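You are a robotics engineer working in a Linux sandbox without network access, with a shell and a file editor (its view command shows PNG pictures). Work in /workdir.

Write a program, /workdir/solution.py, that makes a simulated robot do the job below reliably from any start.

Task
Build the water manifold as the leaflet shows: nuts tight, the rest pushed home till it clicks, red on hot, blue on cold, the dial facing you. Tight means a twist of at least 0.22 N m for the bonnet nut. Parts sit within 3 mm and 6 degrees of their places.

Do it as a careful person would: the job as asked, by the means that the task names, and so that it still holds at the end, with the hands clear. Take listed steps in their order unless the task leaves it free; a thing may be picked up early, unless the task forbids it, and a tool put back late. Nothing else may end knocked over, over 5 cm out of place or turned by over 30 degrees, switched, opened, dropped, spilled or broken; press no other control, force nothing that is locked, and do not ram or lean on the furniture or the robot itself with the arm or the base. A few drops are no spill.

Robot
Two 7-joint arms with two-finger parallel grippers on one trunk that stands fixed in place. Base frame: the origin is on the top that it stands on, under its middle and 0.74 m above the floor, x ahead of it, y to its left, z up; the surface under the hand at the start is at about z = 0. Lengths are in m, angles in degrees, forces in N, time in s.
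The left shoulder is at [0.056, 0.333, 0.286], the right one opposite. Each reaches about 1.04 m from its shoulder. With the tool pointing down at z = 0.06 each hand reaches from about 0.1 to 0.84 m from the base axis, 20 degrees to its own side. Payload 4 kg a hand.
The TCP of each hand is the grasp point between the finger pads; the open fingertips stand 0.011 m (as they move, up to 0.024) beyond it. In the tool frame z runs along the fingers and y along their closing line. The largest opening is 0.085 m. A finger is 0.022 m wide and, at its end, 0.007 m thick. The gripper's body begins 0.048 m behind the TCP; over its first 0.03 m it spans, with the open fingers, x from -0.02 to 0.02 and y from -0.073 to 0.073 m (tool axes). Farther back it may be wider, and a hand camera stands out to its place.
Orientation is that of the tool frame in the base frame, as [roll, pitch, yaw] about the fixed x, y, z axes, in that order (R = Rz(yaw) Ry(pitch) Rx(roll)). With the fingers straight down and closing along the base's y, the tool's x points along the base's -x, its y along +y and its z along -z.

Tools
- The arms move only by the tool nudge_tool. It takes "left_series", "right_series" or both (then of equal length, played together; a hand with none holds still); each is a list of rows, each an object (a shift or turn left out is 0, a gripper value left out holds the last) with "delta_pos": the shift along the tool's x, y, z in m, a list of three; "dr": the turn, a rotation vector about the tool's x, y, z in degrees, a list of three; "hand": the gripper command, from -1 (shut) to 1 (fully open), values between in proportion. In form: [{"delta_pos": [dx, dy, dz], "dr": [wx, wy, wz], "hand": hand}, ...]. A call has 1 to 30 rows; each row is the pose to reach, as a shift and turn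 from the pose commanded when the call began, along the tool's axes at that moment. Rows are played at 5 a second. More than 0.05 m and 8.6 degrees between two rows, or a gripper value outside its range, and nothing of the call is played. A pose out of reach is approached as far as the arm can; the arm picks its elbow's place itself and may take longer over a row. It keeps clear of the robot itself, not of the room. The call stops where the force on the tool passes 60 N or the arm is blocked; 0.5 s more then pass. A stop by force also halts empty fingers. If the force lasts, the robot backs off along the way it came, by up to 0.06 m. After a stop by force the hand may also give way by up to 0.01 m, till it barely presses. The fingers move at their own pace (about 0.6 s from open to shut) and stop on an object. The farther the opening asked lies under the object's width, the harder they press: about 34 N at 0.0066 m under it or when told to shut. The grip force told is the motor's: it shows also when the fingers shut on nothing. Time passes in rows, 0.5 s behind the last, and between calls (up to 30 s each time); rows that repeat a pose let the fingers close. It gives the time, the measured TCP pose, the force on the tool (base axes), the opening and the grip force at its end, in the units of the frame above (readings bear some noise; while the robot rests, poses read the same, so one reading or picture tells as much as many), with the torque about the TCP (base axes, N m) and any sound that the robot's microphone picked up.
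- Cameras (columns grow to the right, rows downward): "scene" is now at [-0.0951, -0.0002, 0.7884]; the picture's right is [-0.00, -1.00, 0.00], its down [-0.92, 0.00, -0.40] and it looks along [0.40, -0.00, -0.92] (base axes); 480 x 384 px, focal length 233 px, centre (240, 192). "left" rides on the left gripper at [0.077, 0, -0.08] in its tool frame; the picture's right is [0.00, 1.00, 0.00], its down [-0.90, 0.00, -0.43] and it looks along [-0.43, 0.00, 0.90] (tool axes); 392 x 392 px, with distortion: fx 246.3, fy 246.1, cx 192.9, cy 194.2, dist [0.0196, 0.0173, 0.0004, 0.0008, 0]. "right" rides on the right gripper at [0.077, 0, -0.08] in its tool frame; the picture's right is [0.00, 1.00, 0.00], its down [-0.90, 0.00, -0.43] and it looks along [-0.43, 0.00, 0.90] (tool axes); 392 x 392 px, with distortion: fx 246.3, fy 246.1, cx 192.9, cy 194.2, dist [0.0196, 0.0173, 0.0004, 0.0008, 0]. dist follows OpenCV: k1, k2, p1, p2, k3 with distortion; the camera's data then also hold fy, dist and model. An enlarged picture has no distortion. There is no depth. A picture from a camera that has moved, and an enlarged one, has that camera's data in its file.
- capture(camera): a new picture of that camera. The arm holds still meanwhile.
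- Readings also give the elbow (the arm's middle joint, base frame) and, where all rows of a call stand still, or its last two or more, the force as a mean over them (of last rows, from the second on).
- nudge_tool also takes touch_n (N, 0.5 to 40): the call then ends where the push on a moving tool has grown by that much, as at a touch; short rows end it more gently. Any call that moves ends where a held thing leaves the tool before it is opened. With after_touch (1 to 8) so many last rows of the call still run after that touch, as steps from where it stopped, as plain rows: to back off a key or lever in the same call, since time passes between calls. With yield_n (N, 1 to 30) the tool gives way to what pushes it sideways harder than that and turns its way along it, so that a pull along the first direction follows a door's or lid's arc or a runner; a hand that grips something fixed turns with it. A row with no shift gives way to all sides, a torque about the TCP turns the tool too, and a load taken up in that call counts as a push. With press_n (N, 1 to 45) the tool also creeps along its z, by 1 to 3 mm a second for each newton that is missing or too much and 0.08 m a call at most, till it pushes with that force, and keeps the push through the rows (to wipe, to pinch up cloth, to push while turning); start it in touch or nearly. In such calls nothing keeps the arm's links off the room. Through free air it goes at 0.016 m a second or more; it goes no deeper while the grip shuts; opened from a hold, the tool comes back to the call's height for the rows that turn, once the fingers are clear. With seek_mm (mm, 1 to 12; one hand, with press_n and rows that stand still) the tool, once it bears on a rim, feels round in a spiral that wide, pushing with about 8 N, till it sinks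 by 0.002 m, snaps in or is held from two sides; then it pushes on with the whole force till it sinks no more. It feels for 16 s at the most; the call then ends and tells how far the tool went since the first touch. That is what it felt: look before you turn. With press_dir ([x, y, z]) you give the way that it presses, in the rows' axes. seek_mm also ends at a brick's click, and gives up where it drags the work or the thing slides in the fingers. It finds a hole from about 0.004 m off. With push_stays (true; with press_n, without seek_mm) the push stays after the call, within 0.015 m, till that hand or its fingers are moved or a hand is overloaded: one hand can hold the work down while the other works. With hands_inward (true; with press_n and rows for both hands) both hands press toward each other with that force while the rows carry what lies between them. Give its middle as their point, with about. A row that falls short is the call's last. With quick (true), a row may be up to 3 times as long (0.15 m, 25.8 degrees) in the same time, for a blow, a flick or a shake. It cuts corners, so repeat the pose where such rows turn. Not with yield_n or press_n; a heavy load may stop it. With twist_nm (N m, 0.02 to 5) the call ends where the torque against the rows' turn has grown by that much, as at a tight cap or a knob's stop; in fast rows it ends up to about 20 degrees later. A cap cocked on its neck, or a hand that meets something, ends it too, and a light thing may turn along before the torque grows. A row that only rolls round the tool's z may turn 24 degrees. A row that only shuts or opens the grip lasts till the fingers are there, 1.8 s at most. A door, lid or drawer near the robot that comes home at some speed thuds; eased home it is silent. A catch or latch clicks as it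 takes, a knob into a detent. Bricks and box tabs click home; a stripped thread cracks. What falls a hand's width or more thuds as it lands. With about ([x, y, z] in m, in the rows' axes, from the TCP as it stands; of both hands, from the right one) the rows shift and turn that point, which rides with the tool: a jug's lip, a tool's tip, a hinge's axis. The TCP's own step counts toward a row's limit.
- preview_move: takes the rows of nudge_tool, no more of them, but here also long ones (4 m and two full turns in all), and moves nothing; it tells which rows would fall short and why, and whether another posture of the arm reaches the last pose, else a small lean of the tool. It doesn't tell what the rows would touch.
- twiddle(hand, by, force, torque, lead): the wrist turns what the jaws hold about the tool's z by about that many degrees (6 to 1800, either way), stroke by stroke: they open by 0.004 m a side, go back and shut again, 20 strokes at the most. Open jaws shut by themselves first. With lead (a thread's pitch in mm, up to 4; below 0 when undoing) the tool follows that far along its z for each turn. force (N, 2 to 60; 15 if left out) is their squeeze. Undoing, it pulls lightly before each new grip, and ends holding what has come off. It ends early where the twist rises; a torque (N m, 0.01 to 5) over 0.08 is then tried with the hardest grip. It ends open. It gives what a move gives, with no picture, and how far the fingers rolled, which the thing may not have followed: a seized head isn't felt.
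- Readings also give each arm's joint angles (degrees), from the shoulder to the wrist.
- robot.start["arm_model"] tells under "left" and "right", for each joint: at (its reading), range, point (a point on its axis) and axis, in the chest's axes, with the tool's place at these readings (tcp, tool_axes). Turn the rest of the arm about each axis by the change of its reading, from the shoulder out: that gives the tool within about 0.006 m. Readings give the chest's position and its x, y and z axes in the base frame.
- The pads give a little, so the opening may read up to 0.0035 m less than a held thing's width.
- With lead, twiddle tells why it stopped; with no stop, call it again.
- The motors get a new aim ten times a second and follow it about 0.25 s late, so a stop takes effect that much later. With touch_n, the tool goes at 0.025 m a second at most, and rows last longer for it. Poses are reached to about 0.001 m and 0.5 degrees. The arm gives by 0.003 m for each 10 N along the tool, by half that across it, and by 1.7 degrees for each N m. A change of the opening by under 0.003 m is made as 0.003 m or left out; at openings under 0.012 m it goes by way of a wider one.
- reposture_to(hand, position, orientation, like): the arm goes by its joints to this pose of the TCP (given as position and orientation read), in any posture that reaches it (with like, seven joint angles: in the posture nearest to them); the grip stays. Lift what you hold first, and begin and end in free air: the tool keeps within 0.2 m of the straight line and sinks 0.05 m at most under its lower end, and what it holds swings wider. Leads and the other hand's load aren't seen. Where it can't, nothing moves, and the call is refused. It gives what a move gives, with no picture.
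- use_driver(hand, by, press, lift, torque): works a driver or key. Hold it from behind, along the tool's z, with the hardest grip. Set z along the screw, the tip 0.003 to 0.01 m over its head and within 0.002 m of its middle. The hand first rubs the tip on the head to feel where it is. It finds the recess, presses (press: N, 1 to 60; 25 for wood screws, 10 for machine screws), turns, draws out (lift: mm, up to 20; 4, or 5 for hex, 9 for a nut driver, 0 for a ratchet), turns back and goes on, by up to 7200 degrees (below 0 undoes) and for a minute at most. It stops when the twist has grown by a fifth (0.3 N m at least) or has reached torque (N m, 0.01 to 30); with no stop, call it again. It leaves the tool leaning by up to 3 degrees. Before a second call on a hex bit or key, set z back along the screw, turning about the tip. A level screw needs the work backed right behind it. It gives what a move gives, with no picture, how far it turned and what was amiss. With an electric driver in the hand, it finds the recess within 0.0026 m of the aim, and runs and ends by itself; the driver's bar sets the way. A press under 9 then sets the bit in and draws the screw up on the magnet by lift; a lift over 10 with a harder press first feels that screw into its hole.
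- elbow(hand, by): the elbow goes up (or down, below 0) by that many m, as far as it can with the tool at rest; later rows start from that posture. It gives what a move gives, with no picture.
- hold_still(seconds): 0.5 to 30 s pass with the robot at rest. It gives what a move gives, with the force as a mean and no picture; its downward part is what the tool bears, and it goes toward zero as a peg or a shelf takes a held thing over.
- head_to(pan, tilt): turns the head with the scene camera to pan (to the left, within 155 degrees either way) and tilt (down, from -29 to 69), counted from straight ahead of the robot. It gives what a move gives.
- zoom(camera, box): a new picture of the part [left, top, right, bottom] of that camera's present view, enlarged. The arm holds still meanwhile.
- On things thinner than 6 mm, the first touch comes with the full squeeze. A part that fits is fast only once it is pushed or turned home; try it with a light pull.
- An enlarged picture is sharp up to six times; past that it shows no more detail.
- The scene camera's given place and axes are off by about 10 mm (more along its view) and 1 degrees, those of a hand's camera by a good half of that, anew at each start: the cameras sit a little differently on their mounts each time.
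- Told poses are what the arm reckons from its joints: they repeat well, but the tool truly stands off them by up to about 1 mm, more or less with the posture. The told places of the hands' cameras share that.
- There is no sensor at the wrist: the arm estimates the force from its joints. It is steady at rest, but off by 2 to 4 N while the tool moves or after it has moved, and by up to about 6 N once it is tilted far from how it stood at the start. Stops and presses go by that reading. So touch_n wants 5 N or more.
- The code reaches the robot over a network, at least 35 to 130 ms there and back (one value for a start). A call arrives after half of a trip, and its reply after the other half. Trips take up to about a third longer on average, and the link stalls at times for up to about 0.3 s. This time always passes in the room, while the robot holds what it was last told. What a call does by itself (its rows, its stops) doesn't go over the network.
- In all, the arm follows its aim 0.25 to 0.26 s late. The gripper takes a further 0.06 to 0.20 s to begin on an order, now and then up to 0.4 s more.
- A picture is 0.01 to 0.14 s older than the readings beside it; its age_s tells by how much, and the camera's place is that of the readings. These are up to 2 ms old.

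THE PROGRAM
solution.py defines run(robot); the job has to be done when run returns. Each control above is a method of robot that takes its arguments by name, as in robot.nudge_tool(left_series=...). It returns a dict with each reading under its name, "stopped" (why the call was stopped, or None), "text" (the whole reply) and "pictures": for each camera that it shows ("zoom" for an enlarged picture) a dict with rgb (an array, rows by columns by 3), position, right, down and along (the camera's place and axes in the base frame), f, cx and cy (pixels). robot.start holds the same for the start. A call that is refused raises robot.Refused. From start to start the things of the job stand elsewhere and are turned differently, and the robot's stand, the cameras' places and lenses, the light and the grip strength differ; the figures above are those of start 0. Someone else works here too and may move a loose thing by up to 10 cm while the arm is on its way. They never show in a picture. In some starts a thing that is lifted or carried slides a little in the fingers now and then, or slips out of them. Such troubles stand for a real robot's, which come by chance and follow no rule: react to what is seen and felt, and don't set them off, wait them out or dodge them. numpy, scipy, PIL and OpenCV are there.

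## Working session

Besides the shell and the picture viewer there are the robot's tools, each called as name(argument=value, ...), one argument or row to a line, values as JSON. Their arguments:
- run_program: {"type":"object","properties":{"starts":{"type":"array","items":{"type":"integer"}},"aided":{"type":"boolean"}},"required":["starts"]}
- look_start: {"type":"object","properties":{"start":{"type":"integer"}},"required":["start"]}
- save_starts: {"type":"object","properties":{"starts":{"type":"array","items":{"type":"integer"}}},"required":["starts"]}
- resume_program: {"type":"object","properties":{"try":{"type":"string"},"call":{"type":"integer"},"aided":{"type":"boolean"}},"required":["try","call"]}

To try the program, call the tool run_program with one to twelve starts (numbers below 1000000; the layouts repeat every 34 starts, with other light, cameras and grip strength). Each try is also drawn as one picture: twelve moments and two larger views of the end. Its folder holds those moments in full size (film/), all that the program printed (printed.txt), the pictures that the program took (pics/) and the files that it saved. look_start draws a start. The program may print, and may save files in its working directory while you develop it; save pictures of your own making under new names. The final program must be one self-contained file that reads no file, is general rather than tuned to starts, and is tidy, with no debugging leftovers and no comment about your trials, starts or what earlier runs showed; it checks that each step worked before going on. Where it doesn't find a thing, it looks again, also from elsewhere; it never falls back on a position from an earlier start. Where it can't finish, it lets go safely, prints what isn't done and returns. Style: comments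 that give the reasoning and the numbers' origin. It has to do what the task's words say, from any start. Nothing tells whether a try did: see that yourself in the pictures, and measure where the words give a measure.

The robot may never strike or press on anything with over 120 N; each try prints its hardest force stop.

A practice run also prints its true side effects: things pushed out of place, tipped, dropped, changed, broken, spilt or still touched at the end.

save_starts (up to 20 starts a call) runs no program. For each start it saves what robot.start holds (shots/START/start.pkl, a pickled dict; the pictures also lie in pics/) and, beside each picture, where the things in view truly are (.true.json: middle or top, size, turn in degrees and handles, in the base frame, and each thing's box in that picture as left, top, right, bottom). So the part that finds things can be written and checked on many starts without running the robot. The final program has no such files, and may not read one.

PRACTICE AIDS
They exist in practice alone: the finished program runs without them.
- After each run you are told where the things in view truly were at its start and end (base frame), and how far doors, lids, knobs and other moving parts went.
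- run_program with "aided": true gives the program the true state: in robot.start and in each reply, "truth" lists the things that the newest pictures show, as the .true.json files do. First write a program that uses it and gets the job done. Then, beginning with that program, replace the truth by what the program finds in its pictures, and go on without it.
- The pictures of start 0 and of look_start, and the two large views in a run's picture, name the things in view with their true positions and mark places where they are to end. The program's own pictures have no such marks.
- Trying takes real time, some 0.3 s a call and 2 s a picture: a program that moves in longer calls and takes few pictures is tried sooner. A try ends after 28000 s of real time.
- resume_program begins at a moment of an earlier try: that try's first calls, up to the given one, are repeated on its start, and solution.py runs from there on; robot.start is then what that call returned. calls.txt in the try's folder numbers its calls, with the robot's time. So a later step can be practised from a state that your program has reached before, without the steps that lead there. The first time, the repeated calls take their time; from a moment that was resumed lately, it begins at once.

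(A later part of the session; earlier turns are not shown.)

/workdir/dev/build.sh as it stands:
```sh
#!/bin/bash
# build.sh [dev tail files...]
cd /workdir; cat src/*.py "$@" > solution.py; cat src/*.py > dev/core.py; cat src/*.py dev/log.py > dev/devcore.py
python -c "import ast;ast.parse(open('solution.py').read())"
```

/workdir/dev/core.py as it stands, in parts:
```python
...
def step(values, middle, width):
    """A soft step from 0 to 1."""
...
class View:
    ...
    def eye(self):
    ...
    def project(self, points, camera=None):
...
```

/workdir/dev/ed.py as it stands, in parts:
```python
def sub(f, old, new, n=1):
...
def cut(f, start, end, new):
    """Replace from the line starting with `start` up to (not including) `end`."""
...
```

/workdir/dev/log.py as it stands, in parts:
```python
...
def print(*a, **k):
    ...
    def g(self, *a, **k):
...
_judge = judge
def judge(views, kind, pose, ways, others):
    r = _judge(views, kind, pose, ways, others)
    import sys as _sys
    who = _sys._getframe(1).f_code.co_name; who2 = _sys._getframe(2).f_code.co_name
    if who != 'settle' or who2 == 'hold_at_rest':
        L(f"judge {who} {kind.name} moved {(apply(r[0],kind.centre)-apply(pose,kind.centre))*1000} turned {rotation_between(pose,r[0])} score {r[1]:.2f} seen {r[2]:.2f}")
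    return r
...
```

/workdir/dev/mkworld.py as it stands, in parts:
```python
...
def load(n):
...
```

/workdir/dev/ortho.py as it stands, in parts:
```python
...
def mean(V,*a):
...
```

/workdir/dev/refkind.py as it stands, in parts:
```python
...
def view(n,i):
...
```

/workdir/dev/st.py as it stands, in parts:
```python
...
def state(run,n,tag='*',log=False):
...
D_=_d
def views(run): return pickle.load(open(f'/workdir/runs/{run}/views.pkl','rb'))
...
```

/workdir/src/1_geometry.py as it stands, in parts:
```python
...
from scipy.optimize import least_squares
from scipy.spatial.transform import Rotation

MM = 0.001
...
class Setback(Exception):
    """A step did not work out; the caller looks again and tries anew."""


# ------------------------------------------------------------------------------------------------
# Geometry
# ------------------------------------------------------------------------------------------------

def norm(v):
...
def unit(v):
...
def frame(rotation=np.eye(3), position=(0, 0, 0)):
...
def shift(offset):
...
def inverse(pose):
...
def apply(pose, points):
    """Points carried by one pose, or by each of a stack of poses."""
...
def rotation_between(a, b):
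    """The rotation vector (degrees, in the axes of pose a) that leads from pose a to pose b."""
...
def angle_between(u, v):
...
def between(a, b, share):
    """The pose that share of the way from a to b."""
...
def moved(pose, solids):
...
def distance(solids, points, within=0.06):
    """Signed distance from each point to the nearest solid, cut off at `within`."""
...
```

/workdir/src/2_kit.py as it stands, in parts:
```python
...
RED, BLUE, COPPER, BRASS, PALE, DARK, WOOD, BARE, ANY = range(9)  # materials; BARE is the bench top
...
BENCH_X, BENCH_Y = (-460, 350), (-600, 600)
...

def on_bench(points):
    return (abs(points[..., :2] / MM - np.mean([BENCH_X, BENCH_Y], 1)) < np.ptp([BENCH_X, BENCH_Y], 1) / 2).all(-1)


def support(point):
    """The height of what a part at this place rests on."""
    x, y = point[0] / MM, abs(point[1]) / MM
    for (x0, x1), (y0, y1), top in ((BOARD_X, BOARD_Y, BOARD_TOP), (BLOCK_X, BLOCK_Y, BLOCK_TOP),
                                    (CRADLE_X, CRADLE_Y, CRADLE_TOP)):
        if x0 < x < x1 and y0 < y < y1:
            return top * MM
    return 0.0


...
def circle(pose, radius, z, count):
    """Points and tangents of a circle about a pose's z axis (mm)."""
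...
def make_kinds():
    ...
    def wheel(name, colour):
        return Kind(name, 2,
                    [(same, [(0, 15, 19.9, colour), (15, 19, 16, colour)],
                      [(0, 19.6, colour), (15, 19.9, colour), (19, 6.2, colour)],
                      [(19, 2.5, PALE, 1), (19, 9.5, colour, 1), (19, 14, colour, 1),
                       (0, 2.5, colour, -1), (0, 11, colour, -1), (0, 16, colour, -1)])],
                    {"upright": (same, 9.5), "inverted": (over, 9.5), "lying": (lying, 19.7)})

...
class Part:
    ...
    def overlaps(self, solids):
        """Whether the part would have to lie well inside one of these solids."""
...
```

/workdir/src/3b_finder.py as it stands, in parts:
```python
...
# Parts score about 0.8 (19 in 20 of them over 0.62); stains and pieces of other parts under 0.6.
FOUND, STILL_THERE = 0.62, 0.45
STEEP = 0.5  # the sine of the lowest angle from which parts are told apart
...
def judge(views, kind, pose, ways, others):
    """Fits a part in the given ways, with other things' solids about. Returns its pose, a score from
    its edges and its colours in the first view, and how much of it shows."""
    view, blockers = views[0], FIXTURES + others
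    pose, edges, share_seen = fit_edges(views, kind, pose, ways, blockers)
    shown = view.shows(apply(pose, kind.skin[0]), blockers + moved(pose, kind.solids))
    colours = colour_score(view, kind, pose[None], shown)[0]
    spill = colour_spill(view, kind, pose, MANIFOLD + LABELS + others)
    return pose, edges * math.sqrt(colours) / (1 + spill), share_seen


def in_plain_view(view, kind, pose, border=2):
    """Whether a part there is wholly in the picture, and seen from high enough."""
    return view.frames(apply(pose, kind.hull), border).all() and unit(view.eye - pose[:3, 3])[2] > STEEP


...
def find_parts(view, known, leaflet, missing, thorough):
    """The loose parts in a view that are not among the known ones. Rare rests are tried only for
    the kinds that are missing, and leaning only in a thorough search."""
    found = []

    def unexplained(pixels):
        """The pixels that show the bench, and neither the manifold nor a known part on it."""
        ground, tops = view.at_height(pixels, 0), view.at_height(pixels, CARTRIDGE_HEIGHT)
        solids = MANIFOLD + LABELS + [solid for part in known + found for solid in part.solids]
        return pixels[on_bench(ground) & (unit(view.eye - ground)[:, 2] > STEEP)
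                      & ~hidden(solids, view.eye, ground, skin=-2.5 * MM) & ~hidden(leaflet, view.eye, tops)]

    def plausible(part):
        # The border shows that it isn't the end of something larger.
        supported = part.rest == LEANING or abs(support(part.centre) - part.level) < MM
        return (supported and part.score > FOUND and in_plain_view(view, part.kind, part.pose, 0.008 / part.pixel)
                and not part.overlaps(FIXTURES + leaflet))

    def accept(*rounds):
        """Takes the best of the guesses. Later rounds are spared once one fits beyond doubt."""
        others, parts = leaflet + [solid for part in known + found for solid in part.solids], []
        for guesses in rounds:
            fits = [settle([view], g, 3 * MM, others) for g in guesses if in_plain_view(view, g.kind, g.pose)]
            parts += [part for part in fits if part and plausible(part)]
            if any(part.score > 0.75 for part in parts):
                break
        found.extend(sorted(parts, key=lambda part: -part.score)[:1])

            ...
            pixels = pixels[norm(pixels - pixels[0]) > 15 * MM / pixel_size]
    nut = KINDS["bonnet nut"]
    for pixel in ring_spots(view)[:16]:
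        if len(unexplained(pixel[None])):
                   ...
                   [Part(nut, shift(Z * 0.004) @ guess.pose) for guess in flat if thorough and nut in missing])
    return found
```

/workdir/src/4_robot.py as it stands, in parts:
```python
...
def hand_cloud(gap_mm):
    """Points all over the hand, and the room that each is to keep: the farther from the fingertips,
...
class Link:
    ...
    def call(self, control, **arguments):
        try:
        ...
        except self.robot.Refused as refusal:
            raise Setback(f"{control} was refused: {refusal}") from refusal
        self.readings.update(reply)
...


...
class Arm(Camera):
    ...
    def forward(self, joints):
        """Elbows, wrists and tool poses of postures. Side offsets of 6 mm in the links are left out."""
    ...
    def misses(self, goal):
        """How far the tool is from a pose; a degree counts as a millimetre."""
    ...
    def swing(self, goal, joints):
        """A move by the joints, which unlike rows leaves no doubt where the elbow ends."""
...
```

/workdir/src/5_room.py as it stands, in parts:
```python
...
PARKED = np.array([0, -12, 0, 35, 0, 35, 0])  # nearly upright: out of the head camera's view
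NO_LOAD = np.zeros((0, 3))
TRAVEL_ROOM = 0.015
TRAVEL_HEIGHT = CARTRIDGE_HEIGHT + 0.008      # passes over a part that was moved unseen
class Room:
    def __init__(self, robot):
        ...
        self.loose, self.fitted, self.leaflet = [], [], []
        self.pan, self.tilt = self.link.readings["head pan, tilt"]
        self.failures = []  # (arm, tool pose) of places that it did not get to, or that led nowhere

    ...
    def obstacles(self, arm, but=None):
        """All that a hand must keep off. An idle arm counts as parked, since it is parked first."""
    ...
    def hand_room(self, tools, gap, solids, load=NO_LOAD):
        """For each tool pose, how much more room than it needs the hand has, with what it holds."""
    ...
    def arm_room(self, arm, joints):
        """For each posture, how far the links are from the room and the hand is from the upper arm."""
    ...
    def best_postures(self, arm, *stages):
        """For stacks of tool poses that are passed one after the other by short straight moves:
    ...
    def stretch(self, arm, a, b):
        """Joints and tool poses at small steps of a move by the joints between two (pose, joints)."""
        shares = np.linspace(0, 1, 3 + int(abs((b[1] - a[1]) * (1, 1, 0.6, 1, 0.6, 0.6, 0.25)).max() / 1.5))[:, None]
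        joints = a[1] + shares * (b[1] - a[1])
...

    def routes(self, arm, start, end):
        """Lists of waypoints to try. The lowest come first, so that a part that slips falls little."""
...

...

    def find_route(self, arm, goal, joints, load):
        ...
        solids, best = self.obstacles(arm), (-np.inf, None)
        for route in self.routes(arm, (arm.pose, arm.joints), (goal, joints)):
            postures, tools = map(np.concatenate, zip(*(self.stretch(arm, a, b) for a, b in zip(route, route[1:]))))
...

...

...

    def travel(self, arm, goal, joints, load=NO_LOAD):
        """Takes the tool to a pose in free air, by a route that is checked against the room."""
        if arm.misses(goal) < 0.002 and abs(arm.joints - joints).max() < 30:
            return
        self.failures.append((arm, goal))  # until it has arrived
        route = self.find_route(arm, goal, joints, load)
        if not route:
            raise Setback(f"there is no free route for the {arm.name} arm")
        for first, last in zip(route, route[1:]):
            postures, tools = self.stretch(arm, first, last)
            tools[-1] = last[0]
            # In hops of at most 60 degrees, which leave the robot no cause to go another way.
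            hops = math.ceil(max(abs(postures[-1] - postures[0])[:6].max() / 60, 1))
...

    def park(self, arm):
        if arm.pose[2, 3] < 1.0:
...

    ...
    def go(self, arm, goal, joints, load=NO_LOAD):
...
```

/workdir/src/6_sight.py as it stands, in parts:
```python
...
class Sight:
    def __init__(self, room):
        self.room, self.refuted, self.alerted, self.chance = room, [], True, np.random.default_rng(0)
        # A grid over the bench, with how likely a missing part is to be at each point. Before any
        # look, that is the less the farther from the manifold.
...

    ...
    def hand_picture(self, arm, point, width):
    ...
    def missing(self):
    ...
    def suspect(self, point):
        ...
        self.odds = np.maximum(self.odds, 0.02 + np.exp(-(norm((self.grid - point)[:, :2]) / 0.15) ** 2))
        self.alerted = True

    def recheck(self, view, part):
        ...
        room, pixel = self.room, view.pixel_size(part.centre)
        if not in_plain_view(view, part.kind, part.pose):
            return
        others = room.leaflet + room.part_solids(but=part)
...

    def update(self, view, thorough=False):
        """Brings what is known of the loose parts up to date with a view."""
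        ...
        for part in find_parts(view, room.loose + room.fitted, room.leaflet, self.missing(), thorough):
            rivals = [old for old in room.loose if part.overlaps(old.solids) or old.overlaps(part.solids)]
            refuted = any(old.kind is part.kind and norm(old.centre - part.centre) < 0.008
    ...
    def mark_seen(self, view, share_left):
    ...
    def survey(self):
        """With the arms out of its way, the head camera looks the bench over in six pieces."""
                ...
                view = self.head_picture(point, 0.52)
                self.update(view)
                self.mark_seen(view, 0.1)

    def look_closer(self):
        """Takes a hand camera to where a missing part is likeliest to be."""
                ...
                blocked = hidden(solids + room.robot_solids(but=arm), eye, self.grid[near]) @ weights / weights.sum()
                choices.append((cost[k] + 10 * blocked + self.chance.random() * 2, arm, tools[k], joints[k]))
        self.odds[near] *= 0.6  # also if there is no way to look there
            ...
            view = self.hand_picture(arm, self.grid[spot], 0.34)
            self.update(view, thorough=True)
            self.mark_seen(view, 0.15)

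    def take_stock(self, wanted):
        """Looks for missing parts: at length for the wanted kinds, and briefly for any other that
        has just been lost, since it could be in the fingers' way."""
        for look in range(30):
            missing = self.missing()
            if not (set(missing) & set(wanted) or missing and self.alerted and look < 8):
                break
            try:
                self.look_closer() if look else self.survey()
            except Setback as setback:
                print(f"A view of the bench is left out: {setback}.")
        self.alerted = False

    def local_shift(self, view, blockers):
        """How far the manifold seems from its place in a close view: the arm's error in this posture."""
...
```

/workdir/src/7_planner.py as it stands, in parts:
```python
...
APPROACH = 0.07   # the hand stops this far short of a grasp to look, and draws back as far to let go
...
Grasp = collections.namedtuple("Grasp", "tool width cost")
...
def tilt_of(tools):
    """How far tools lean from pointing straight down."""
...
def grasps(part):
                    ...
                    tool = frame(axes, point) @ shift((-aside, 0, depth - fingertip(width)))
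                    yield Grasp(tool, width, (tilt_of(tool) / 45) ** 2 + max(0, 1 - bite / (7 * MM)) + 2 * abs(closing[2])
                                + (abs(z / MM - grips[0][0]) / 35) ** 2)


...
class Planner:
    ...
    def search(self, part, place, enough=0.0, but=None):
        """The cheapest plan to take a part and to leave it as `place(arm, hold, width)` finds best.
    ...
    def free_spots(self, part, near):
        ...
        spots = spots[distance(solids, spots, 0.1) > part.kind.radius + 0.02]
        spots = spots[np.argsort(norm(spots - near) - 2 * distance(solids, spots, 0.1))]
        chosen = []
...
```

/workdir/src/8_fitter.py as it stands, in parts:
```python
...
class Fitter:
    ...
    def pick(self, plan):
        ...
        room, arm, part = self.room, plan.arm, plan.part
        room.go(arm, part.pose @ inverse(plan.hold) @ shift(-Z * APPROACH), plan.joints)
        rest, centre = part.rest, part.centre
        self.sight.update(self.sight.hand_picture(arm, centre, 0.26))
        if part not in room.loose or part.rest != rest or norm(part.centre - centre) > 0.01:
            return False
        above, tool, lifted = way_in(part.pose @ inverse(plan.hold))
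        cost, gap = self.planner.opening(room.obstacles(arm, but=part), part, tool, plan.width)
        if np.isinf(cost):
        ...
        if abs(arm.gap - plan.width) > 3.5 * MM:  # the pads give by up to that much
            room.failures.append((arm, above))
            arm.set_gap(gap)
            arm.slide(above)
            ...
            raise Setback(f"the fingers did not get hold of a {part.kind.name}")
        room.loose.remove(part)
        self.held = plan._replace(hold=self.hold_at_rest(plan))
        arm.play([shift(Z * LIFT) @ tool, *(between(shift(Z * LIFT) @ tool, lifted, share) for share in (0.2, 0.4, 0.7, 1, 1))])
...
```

View /tmp/a.png

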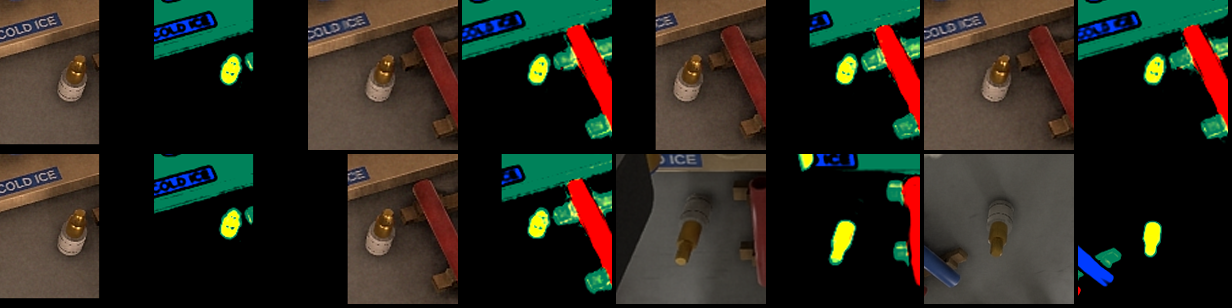

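```bash
cd /workdir && python - <<'EOF'
import sys; sys.path.insert(0,'dev')
from ed import *
sub('1_geometry.py','from scipy.spatial.transform import Rotation\n','from scipy.sparse.csgraph import dijkstra\nfrom scipy.spatial.transform import Rotation\n')
# ---- routes
cut('5_room.py','    def routes(self, arm, start, end):','    def park(self','''    def waypoints(self, arm, start, end, chance):
        """Places that a route may pass, as (pose, joints): its ends, places round and between them,
        the way the arm came, and some at random for when all those fail."""
        points = [start, end, *arm.trail]

        def add(poses, like):
            options, margins = arm.postures(np.array(poses))
            change = np.where(margins > 3, abs(options - like).max(-1), np.inf)
            points.extend((pose, joints[c.argmin()]) for pose, joints, c in zip(poses, options, change) if c.min() < 70)

        for pose, joints in (start, end):
            ways = ([Z * rise for rise in (0.03, 0.06, 0.09, 0.13, 0.19, 0.27)] + [-pose[:3, 2] * 0.05, -pose[:3, 2] * 0.1]
                    + list(chance.normal((0, 0, 0.05), (0.06, 0.06, 0.03), (10, 3))))
            add([shift(way) @ pose for way in ways], joints)
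        for share in (0.25, 0.5, 0.75):
            joints = start[1] + share * (end[1] - start[1])
            pose = frame(arm.forward(joints)[2][:3, :3], between(start[0], end[0], share)[:3, 3])
            add([shift(Z * rise) @ pose for rise in (0, 0.04, 0.08, 0.15)], joints)
        for k in range(50):
            via = start[1] + chance.random() * (end[1] - start[1]) + chance.normal(0, 10 + k / 2, 7) - (0, 10, 0, 10, 0, 0, 0)
            via = np.clip(via, arm.low + 15, arm.high - 15)
            points.append((arm.forward(via)[2], via))
        return points

    def find_route(self, arm, goal, joints, load, refused, chance):
        """The cheapest chain of waypoints to a goal, or None. Stretches are checked only once they
        are part of the cheapest chain, and then cost the more the less room they have."""
        points = self.waypoints(arm, (arm.pose, arm.joints), (goal, joints), chance)
        solids, cloud = self.obstacles(arm), np.vstack([hand_cloud(round(arm.gap / MM))[0], load])

        def measure(postures, tools):
            return (np.minimum(self.hand_room(tools, arm.gap, solids, load), self.arm_room(arm, postures)),
                    apply(tools, cloud)[..., 2].min(1))

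        def surcharge(tools, room, height):
            # The two ends are given: near them the route need only be as good as it is there.
            from_ends = norm(tools[:, :3, 3] - poses[:2, None, :3, 3])

            def lack(have, at_ends, wanted, slope):
                return np.maximum(np.minimum((at_ends[:2, None] - 0.002 + slope * from_ends).min(0), wanted) - have, 0)

            cost = 300 * lack(room, rooms, TRAVEL_ROOM, 0.1) + 100 * lack(height, heights, TRAVEL_HEIGHT, 0.5)
            cost += 3 * len(load[:1]) * ~on_bench(tools[:, :3, 3], 0.06)
            return np.where(lack(room, rooms, 0.003, 0.02) > 0, np.inf, cost)

        poses, postures = map(np.array, zip(*points))
        rooms, heights = measure(postures, poses)
        # A load is kept low, so that it falls little if it slips.
        cost = (0.4 + abs((postures[:, None] - postures) * JOINT_LEVERS).max(-1) / 60
                + len(load[:1]) * 8 * np.add.outer(heights, heights) * (0.15 + norm(poses[:, None, :3, 3] - poses[:, :3, 3])))
        unfit = np.isinf(surcharge(poses, rooms, heights))
        cost[unfit], cost[:, unfit] = np.inf, np.inf
        for a, b in refused:
            cost[np.ix_(abs(postures - a).max(1) < 12, abs(postures - b).max(1) < 12)] = np.inf
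        checked = set()
        while len(checked) < 400:
            _, before = dijkstra(cost, indices=0, return_predecessors=True)
            chain = [1]
            while chain[0] > 0:
                chain.insert(0, before[chain[0]])
            if chain[0] < 0:
                break
            unchecked = [pair for pair in zip(chain, chain[1:]) if pair not in checked]
            if not unchecked:
                return [points[k] for k in chain]
            for a, b in unchecked:
                passed, tools = self.stretch(arm, points[a], points[b])
                cost[a, b] += surcharge(tools, *measure(passed, tools)).max()
                checked.add((a, b))
        return None

    def follow(self, arm, route):
        """Returns the joints at the ends of the stretch that the robot refused, if it did."""
        for first, last in zip(route, route[1:]):
            postures, tools = self.stretch(arm, first, last)
            tools[-1] = last[0]
            # In hops of at most 60 degrees, which leave the robot no cause to go another way.
            hops = math.ceil(max(abs(postures[-1] - postures[0])[:6].max() / 60, 1))
            for k in np.linspace(0, len(tools) - 1, hops + 1).astype(int)[1:]:
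                try:
                    arm.swing(tools[k], postures[k])
                except Refusal:
                    return arm.joints, last[1]
            arm.trail = [*arm.trail, first][-8:]
        return None

    def travel(self, arm, goal, joints, load=NO_LOAD):
        """Takes the tool to a pose in free air, by a route that is checked against the room."""
        self.failures.append((arm, goal))  # until it has arrived
        refused = []
        for _ in range(4):
            if arm.misses(goal) < 0.004 and abs(arm.joints - joints).max() < 40:
                self.failures.pop()
                return
            route = self.find_route(arm, goal, joints, load, refused, self.chance)
            if route and (stretch := self.follow(arm, route)):
                refused.append(stretch)
            elif route and arm.misses(goal) < 0.008:
                self.failures.pop()
                return
        raise Setback(f"there is no free route for the {arm.name} arm")

''')
sub('5_room.py','''        self.failures.append((arm, goal))  # until it has arrived
        refused = []
        for _ in range(4):
            if arm.misses(goal) < 0.004 and abs(arm.joints - joints).max() < 40:
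                self.failures.pop()
                return
            route = self.find_route(arm, goal, joints, load, refused, self.chance)
''','''        if arm.misses(goal) < 0.002 and abs(arm.joints - joints).max() < 30:
            return
        self.failures.append((arm, goal))  # until it has arrived
        refused = []
        for _ in range(4):
            route = self.find_route(arm, goal, joints, load, refused)
''')
sub('5_room.py','load, refused, chance):','load, refused):')
sub('5_room.py','(goal, joints), chance)','(goal, joints))')
sub('5_room.py','def waypoints(self, arm, start, end, chance):','def waypoints(self, arm, start, end):')
sub('5_room.py','        points = [start, end, *arm.trail]\n','        points, chance = [start, end, *arm.trail], self.chance\n')
sub('5_room.py','        self.pan, self.tilt = self.link','        self.chance = np.random.default_rng(0)\n        self.pan, self.tilt = self.link')
sub('5_room.py','(1, 1, 0.6, 1, 0.6, 0.6, 0.25)','JOINT_LEVERS')
sub('5_room.py','NO_LOAD = ','JOINT_LEVERS = (1, 1, 0.6, 1, 0.6, 0.6, 0.25)  # how far a degree of each joint moves the hand\nNO_LOAD = ')
sub('1_geometry.py','''tries anew."""
''','''tries anew."""


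class Refusal(Setback):
    """The robot would not do what it was asked, and nothing has moved."""
''')
sub('4_robot.py','raise Setback(f"{control} was refused','raise Refusal(f"{control} was refused')
cut('2_kit.py','def on_bench(points):','def support','''def on_bench(points, margin=0.0):
    low, high = np.array([BENCH_X, BENCH_Y]).T * MM
    return ((points[..., :2] > low + margin) & (points[..., :2] < high - margin)).all(-1)


''')
# ---- wheel faces
sub('2_kit.py','''[(19, 2.5, PALE, 1), (19, 9.5, colour, 1), (19, 14, colour, 1),
                       (0, 2.5, colour, -1), (0, 11, colour, -1), (0, 16, colour, -1)]''','''[(19, 2.5, BARE, 1), (19, 9.5, colour, 1), (19, 14, colour, 1), (0, 11, colour, -1), (0, 16, colour, -1)]''')
sub('3b_finder.py','def judge(','''def right_face(view, pose):
    """Whether the face of a wheel that shows is the one that its pose says (0.6 to 1). The cap on its
    top is lighter than the plastic round it, by 0.3 or more; the bore in its underside is darker."""
    facing = unit(view.eye - pose[:3, 3]) @ pose[:3, 2]
    if abs(facing) < 0.4:
        return 1.0
    middle, ring = (cv2.remap(view.colours, np.float32(view.project(circle(pose, radius, 19 * (facing > 0), 12)[0]))[None],
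                              None, cv2.INTER_LINEAR)[..., 0].mean() for radius in (2.5, 11))
    return 0.6 + 0.4 * float(step((middle - ring) * np.sign(facing), 0.12, 0.16))


def judge(''')
sub('3b_finder.py','''    return pose, edges * math.sqrt(colours) / (1 + spill), share_seen''','''    face = right_face(view, pose) if kind.family == "wheel" else 1
    return pose, edges * math.sqrt(colours) * face / (1 + spill), share_seen''')
sub('3b_finder.py','FOUND, STILL_THERE = 0.62, 0.45','FOUND, PERHAPS, STILL_THERE = 0.62, 0.5, 0.42')
sub('3b_finder.py','def in_plain_view(view, kind, pose, border=2):','def in_plain_view(view, kind, pose, border=2, steep=STEEP):')
sub('3b_finder.py','unit(view.eye - pose[:3, 3])[2] > STEEP','unit(view.eye - pose[:3, 3])[2] > steep')
sub('3b_finder.py','''        return (supported and part.score > FOUND and in_plain_view''','''        return (supported and part.score > (PERHAPS if part.kind in missing else FOUND) and in_plain_view''')
sub('3b_finder.py','''    the kinds that are missing, and leaning only in a thorough search."""''','''    the kinds that are missing, and leaning only in a thorough search. For those kinds, doubtful
    fits are given too."""''')
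sub('3b_finder.py','''        found.extend(sorted(parts, key=lambda part: -part.score)[:1])''','''        for part in sorted(parts, key=lambda part: -part.score)[:1]:
            (found if part.score > FOUND else doubtful).append(part)''')
sub('3b_finder.py','''    found = []

''','''    found, doubtful = [], []

''')
sub('3b_finder.py','    return found\n','    return found + [part for part in doubtful if not any(part.overlaps(sure.solids) for sure in found)]\n')
# ---- sight
sub('6_sight.py','''        if not in_plain_view(view, part.kind, part.pose):
            return''','''        if not in_plain_view(view, part.kind, part.pose, steep=0.25):
            return''')
sub('6_sight.py','''            rivals = [old''','''            if part.score <= FOUND and not self.borne_out(part):
                continue
            rivals = [old''')
sub('6_sight.py','''    def update(self''','''    def borne_out(self, part):
        """Whether a doubtful part was seen at the same place before, from another side. If not, that
        place is marked for a look: against the light, a pale part hardly shows on the bench."""
        alike = [old for old in self.doubtful if old.kind is part.kind and old.rest == part.rest
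                 and norm(old.centre - part.centre) < 0.004]
        if any(angle_between(old.view.eye - part.centre, part.view.eye - part.centre) > 20 for old in alike):
            return part.kind in self.missing()
        if not alike:
            self.odds[norm(self.grid - part.centre) < 0.035] += 1
        self.doubtful.append(part)
        return False

    def update(self''')
sub('6_sight.py','''        self.room, self.refuted, self.alerted, self.chance = room, [], True, np.random.default_rng(0)
''','''        self.room, self.refuted, self.doubtful = room, [], []
        self.looks = 0  # since a part was last lost
''')
sub('6_sight.py','self.chance.random()','room.chance.random()')
sub('6_sight.py','        self.alerted = True\n','        self.looks = 0\n')
cut('6_sight.py','    def take_stock(self, wanted):','    def local_shift','''    def take_stock(self, wanted):
        """Looks for missing parts: briefly whenever one is lost, since it could be in the fingers'
        way, and at length if none of the wanted kinds is at hand."""
        while self.missing():
            stuck = wanted and not any(part.kind in wanted for part in self.room.loose)
            if self.looks >= (50 if stuck else 7):
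                break
            self.looks += 1
            try:
                self.survey() if self.looks % 16 == 1 else self.look_closer()
            except Setback as setback:
                print(f"A view of the bench is left out: {setback}.")

''')
sub('6_sight.py','''                self.update(view)
                self.mark_seen(view, 0.1)''','''                self.mark_seen(view, 0.1)
                self.update(view)''')
sub('6_sight.py','''            self.update(view, thorough=True)
            self.mark_seen(view, 0.15)''','''            self.mark_seen(view, 0.15)
            self.update(view, thorough=True)''')
# ---- planner
sub('7_planner.py','''                    yield Grasp(tool, width, (tilt_of(tool) / 45) ** 2 + max(0, 1 - bite / (7 * MM)) + 2 * abs(closing[2])
                                + (abs(z / MM - grips[0][0]) / 35) ** 2)
''','''                    sight = unit(axes @ (0.43, 0, -0.9))[2]  # how steeply the hand's camera looks down
                    yield Grasp(tool, width, (tilt_of(tool) / 45) ** 2 + max(0, 1 - bite / (7 * MM)) + 2 * abs(closing[2])
                                + ((z / MM - grips[0][0]) / 35) ** 2 + 2.5 * max(0, 0.75 - sight))
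''')
sub('7_planner.py','''        spots = spots[np.argsort(norm(spots - near) - 2 * distance(solids, spots, 0.1))]''','''        rating = norm(spots - near) - 2 * distance(solids, spots, 0.1) + 0.2 * ~on_bench(spots, 0.18)
        spots = spots[np.argsort(rating)]''')
# ---- fitter
cut('8_fitter.py','        room.go(arm, part.pose @ inverse(plan.hold)','        above, tool, lifted','''        room.go(arm, part.pose @ inverse(plan.hold) @ shift(-Z * APPROACH), plan.joints)
        room.failures.append((arm, arm.pose))  # until the part is in hand
        rest, centre = part.rest, part.centre
        self.sight.update(self.sight.hand_picture(arm, centre, 0.26))
        if part not in room.loose or part.rest != rest or norm(part.centre - centre) > 0.01:
            return False
''')
sub('8_fitter.py','            room.failures.append((arm, above))\n','')
sub('8_fitter.py','        room.loose.remove(part)\n        self.held','        room.failures.pop()\n        room.loose.remove(part)\n        self.held')
EOF
dev/build.sh dev/log.py; python - <<'EOF'
import sys; sys.path.insert(0,'/workdir/dev')
from st import *
for run,n in (('020_start0',163),('020_start2',519)):
    F=state(run,n,'fail'); F.room.chance=np.random.default_rng(0); arm,goal=F.room.failures[-1]; j,c=F.room.best_postures(arm,goal[None]); t=time.time()
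    r=F.room.find_route(arm,goal,j[0],apply(F.held.hold,F.held.part.kind.hull) if F.held else NO_LOAD,[]); print(time.time()-t,r and [D_(p[:3,3]) for p,_ in r])
for r in '01':
  D=views('020_start'+r); g=[t for n,ts in sorted(D['truth'].items()) for t in ts if 'gauge' in t['name']]; print(g[0]); print(g[-1],rotation_between(np.eye(4),D['bench'][0]))
EOF
```

```text
0.06847167015075684 ['[ -17.6074  284.2208 1151.4251]', '[-216.05   -217.7242  153.0082]', '[-296.8025 -264.6029   95.0745]']
3.946497917175293 NoneTraceback (most recent call last):
  File "<stdin>", line 7, in <module>
IndexError: list index out of range
```

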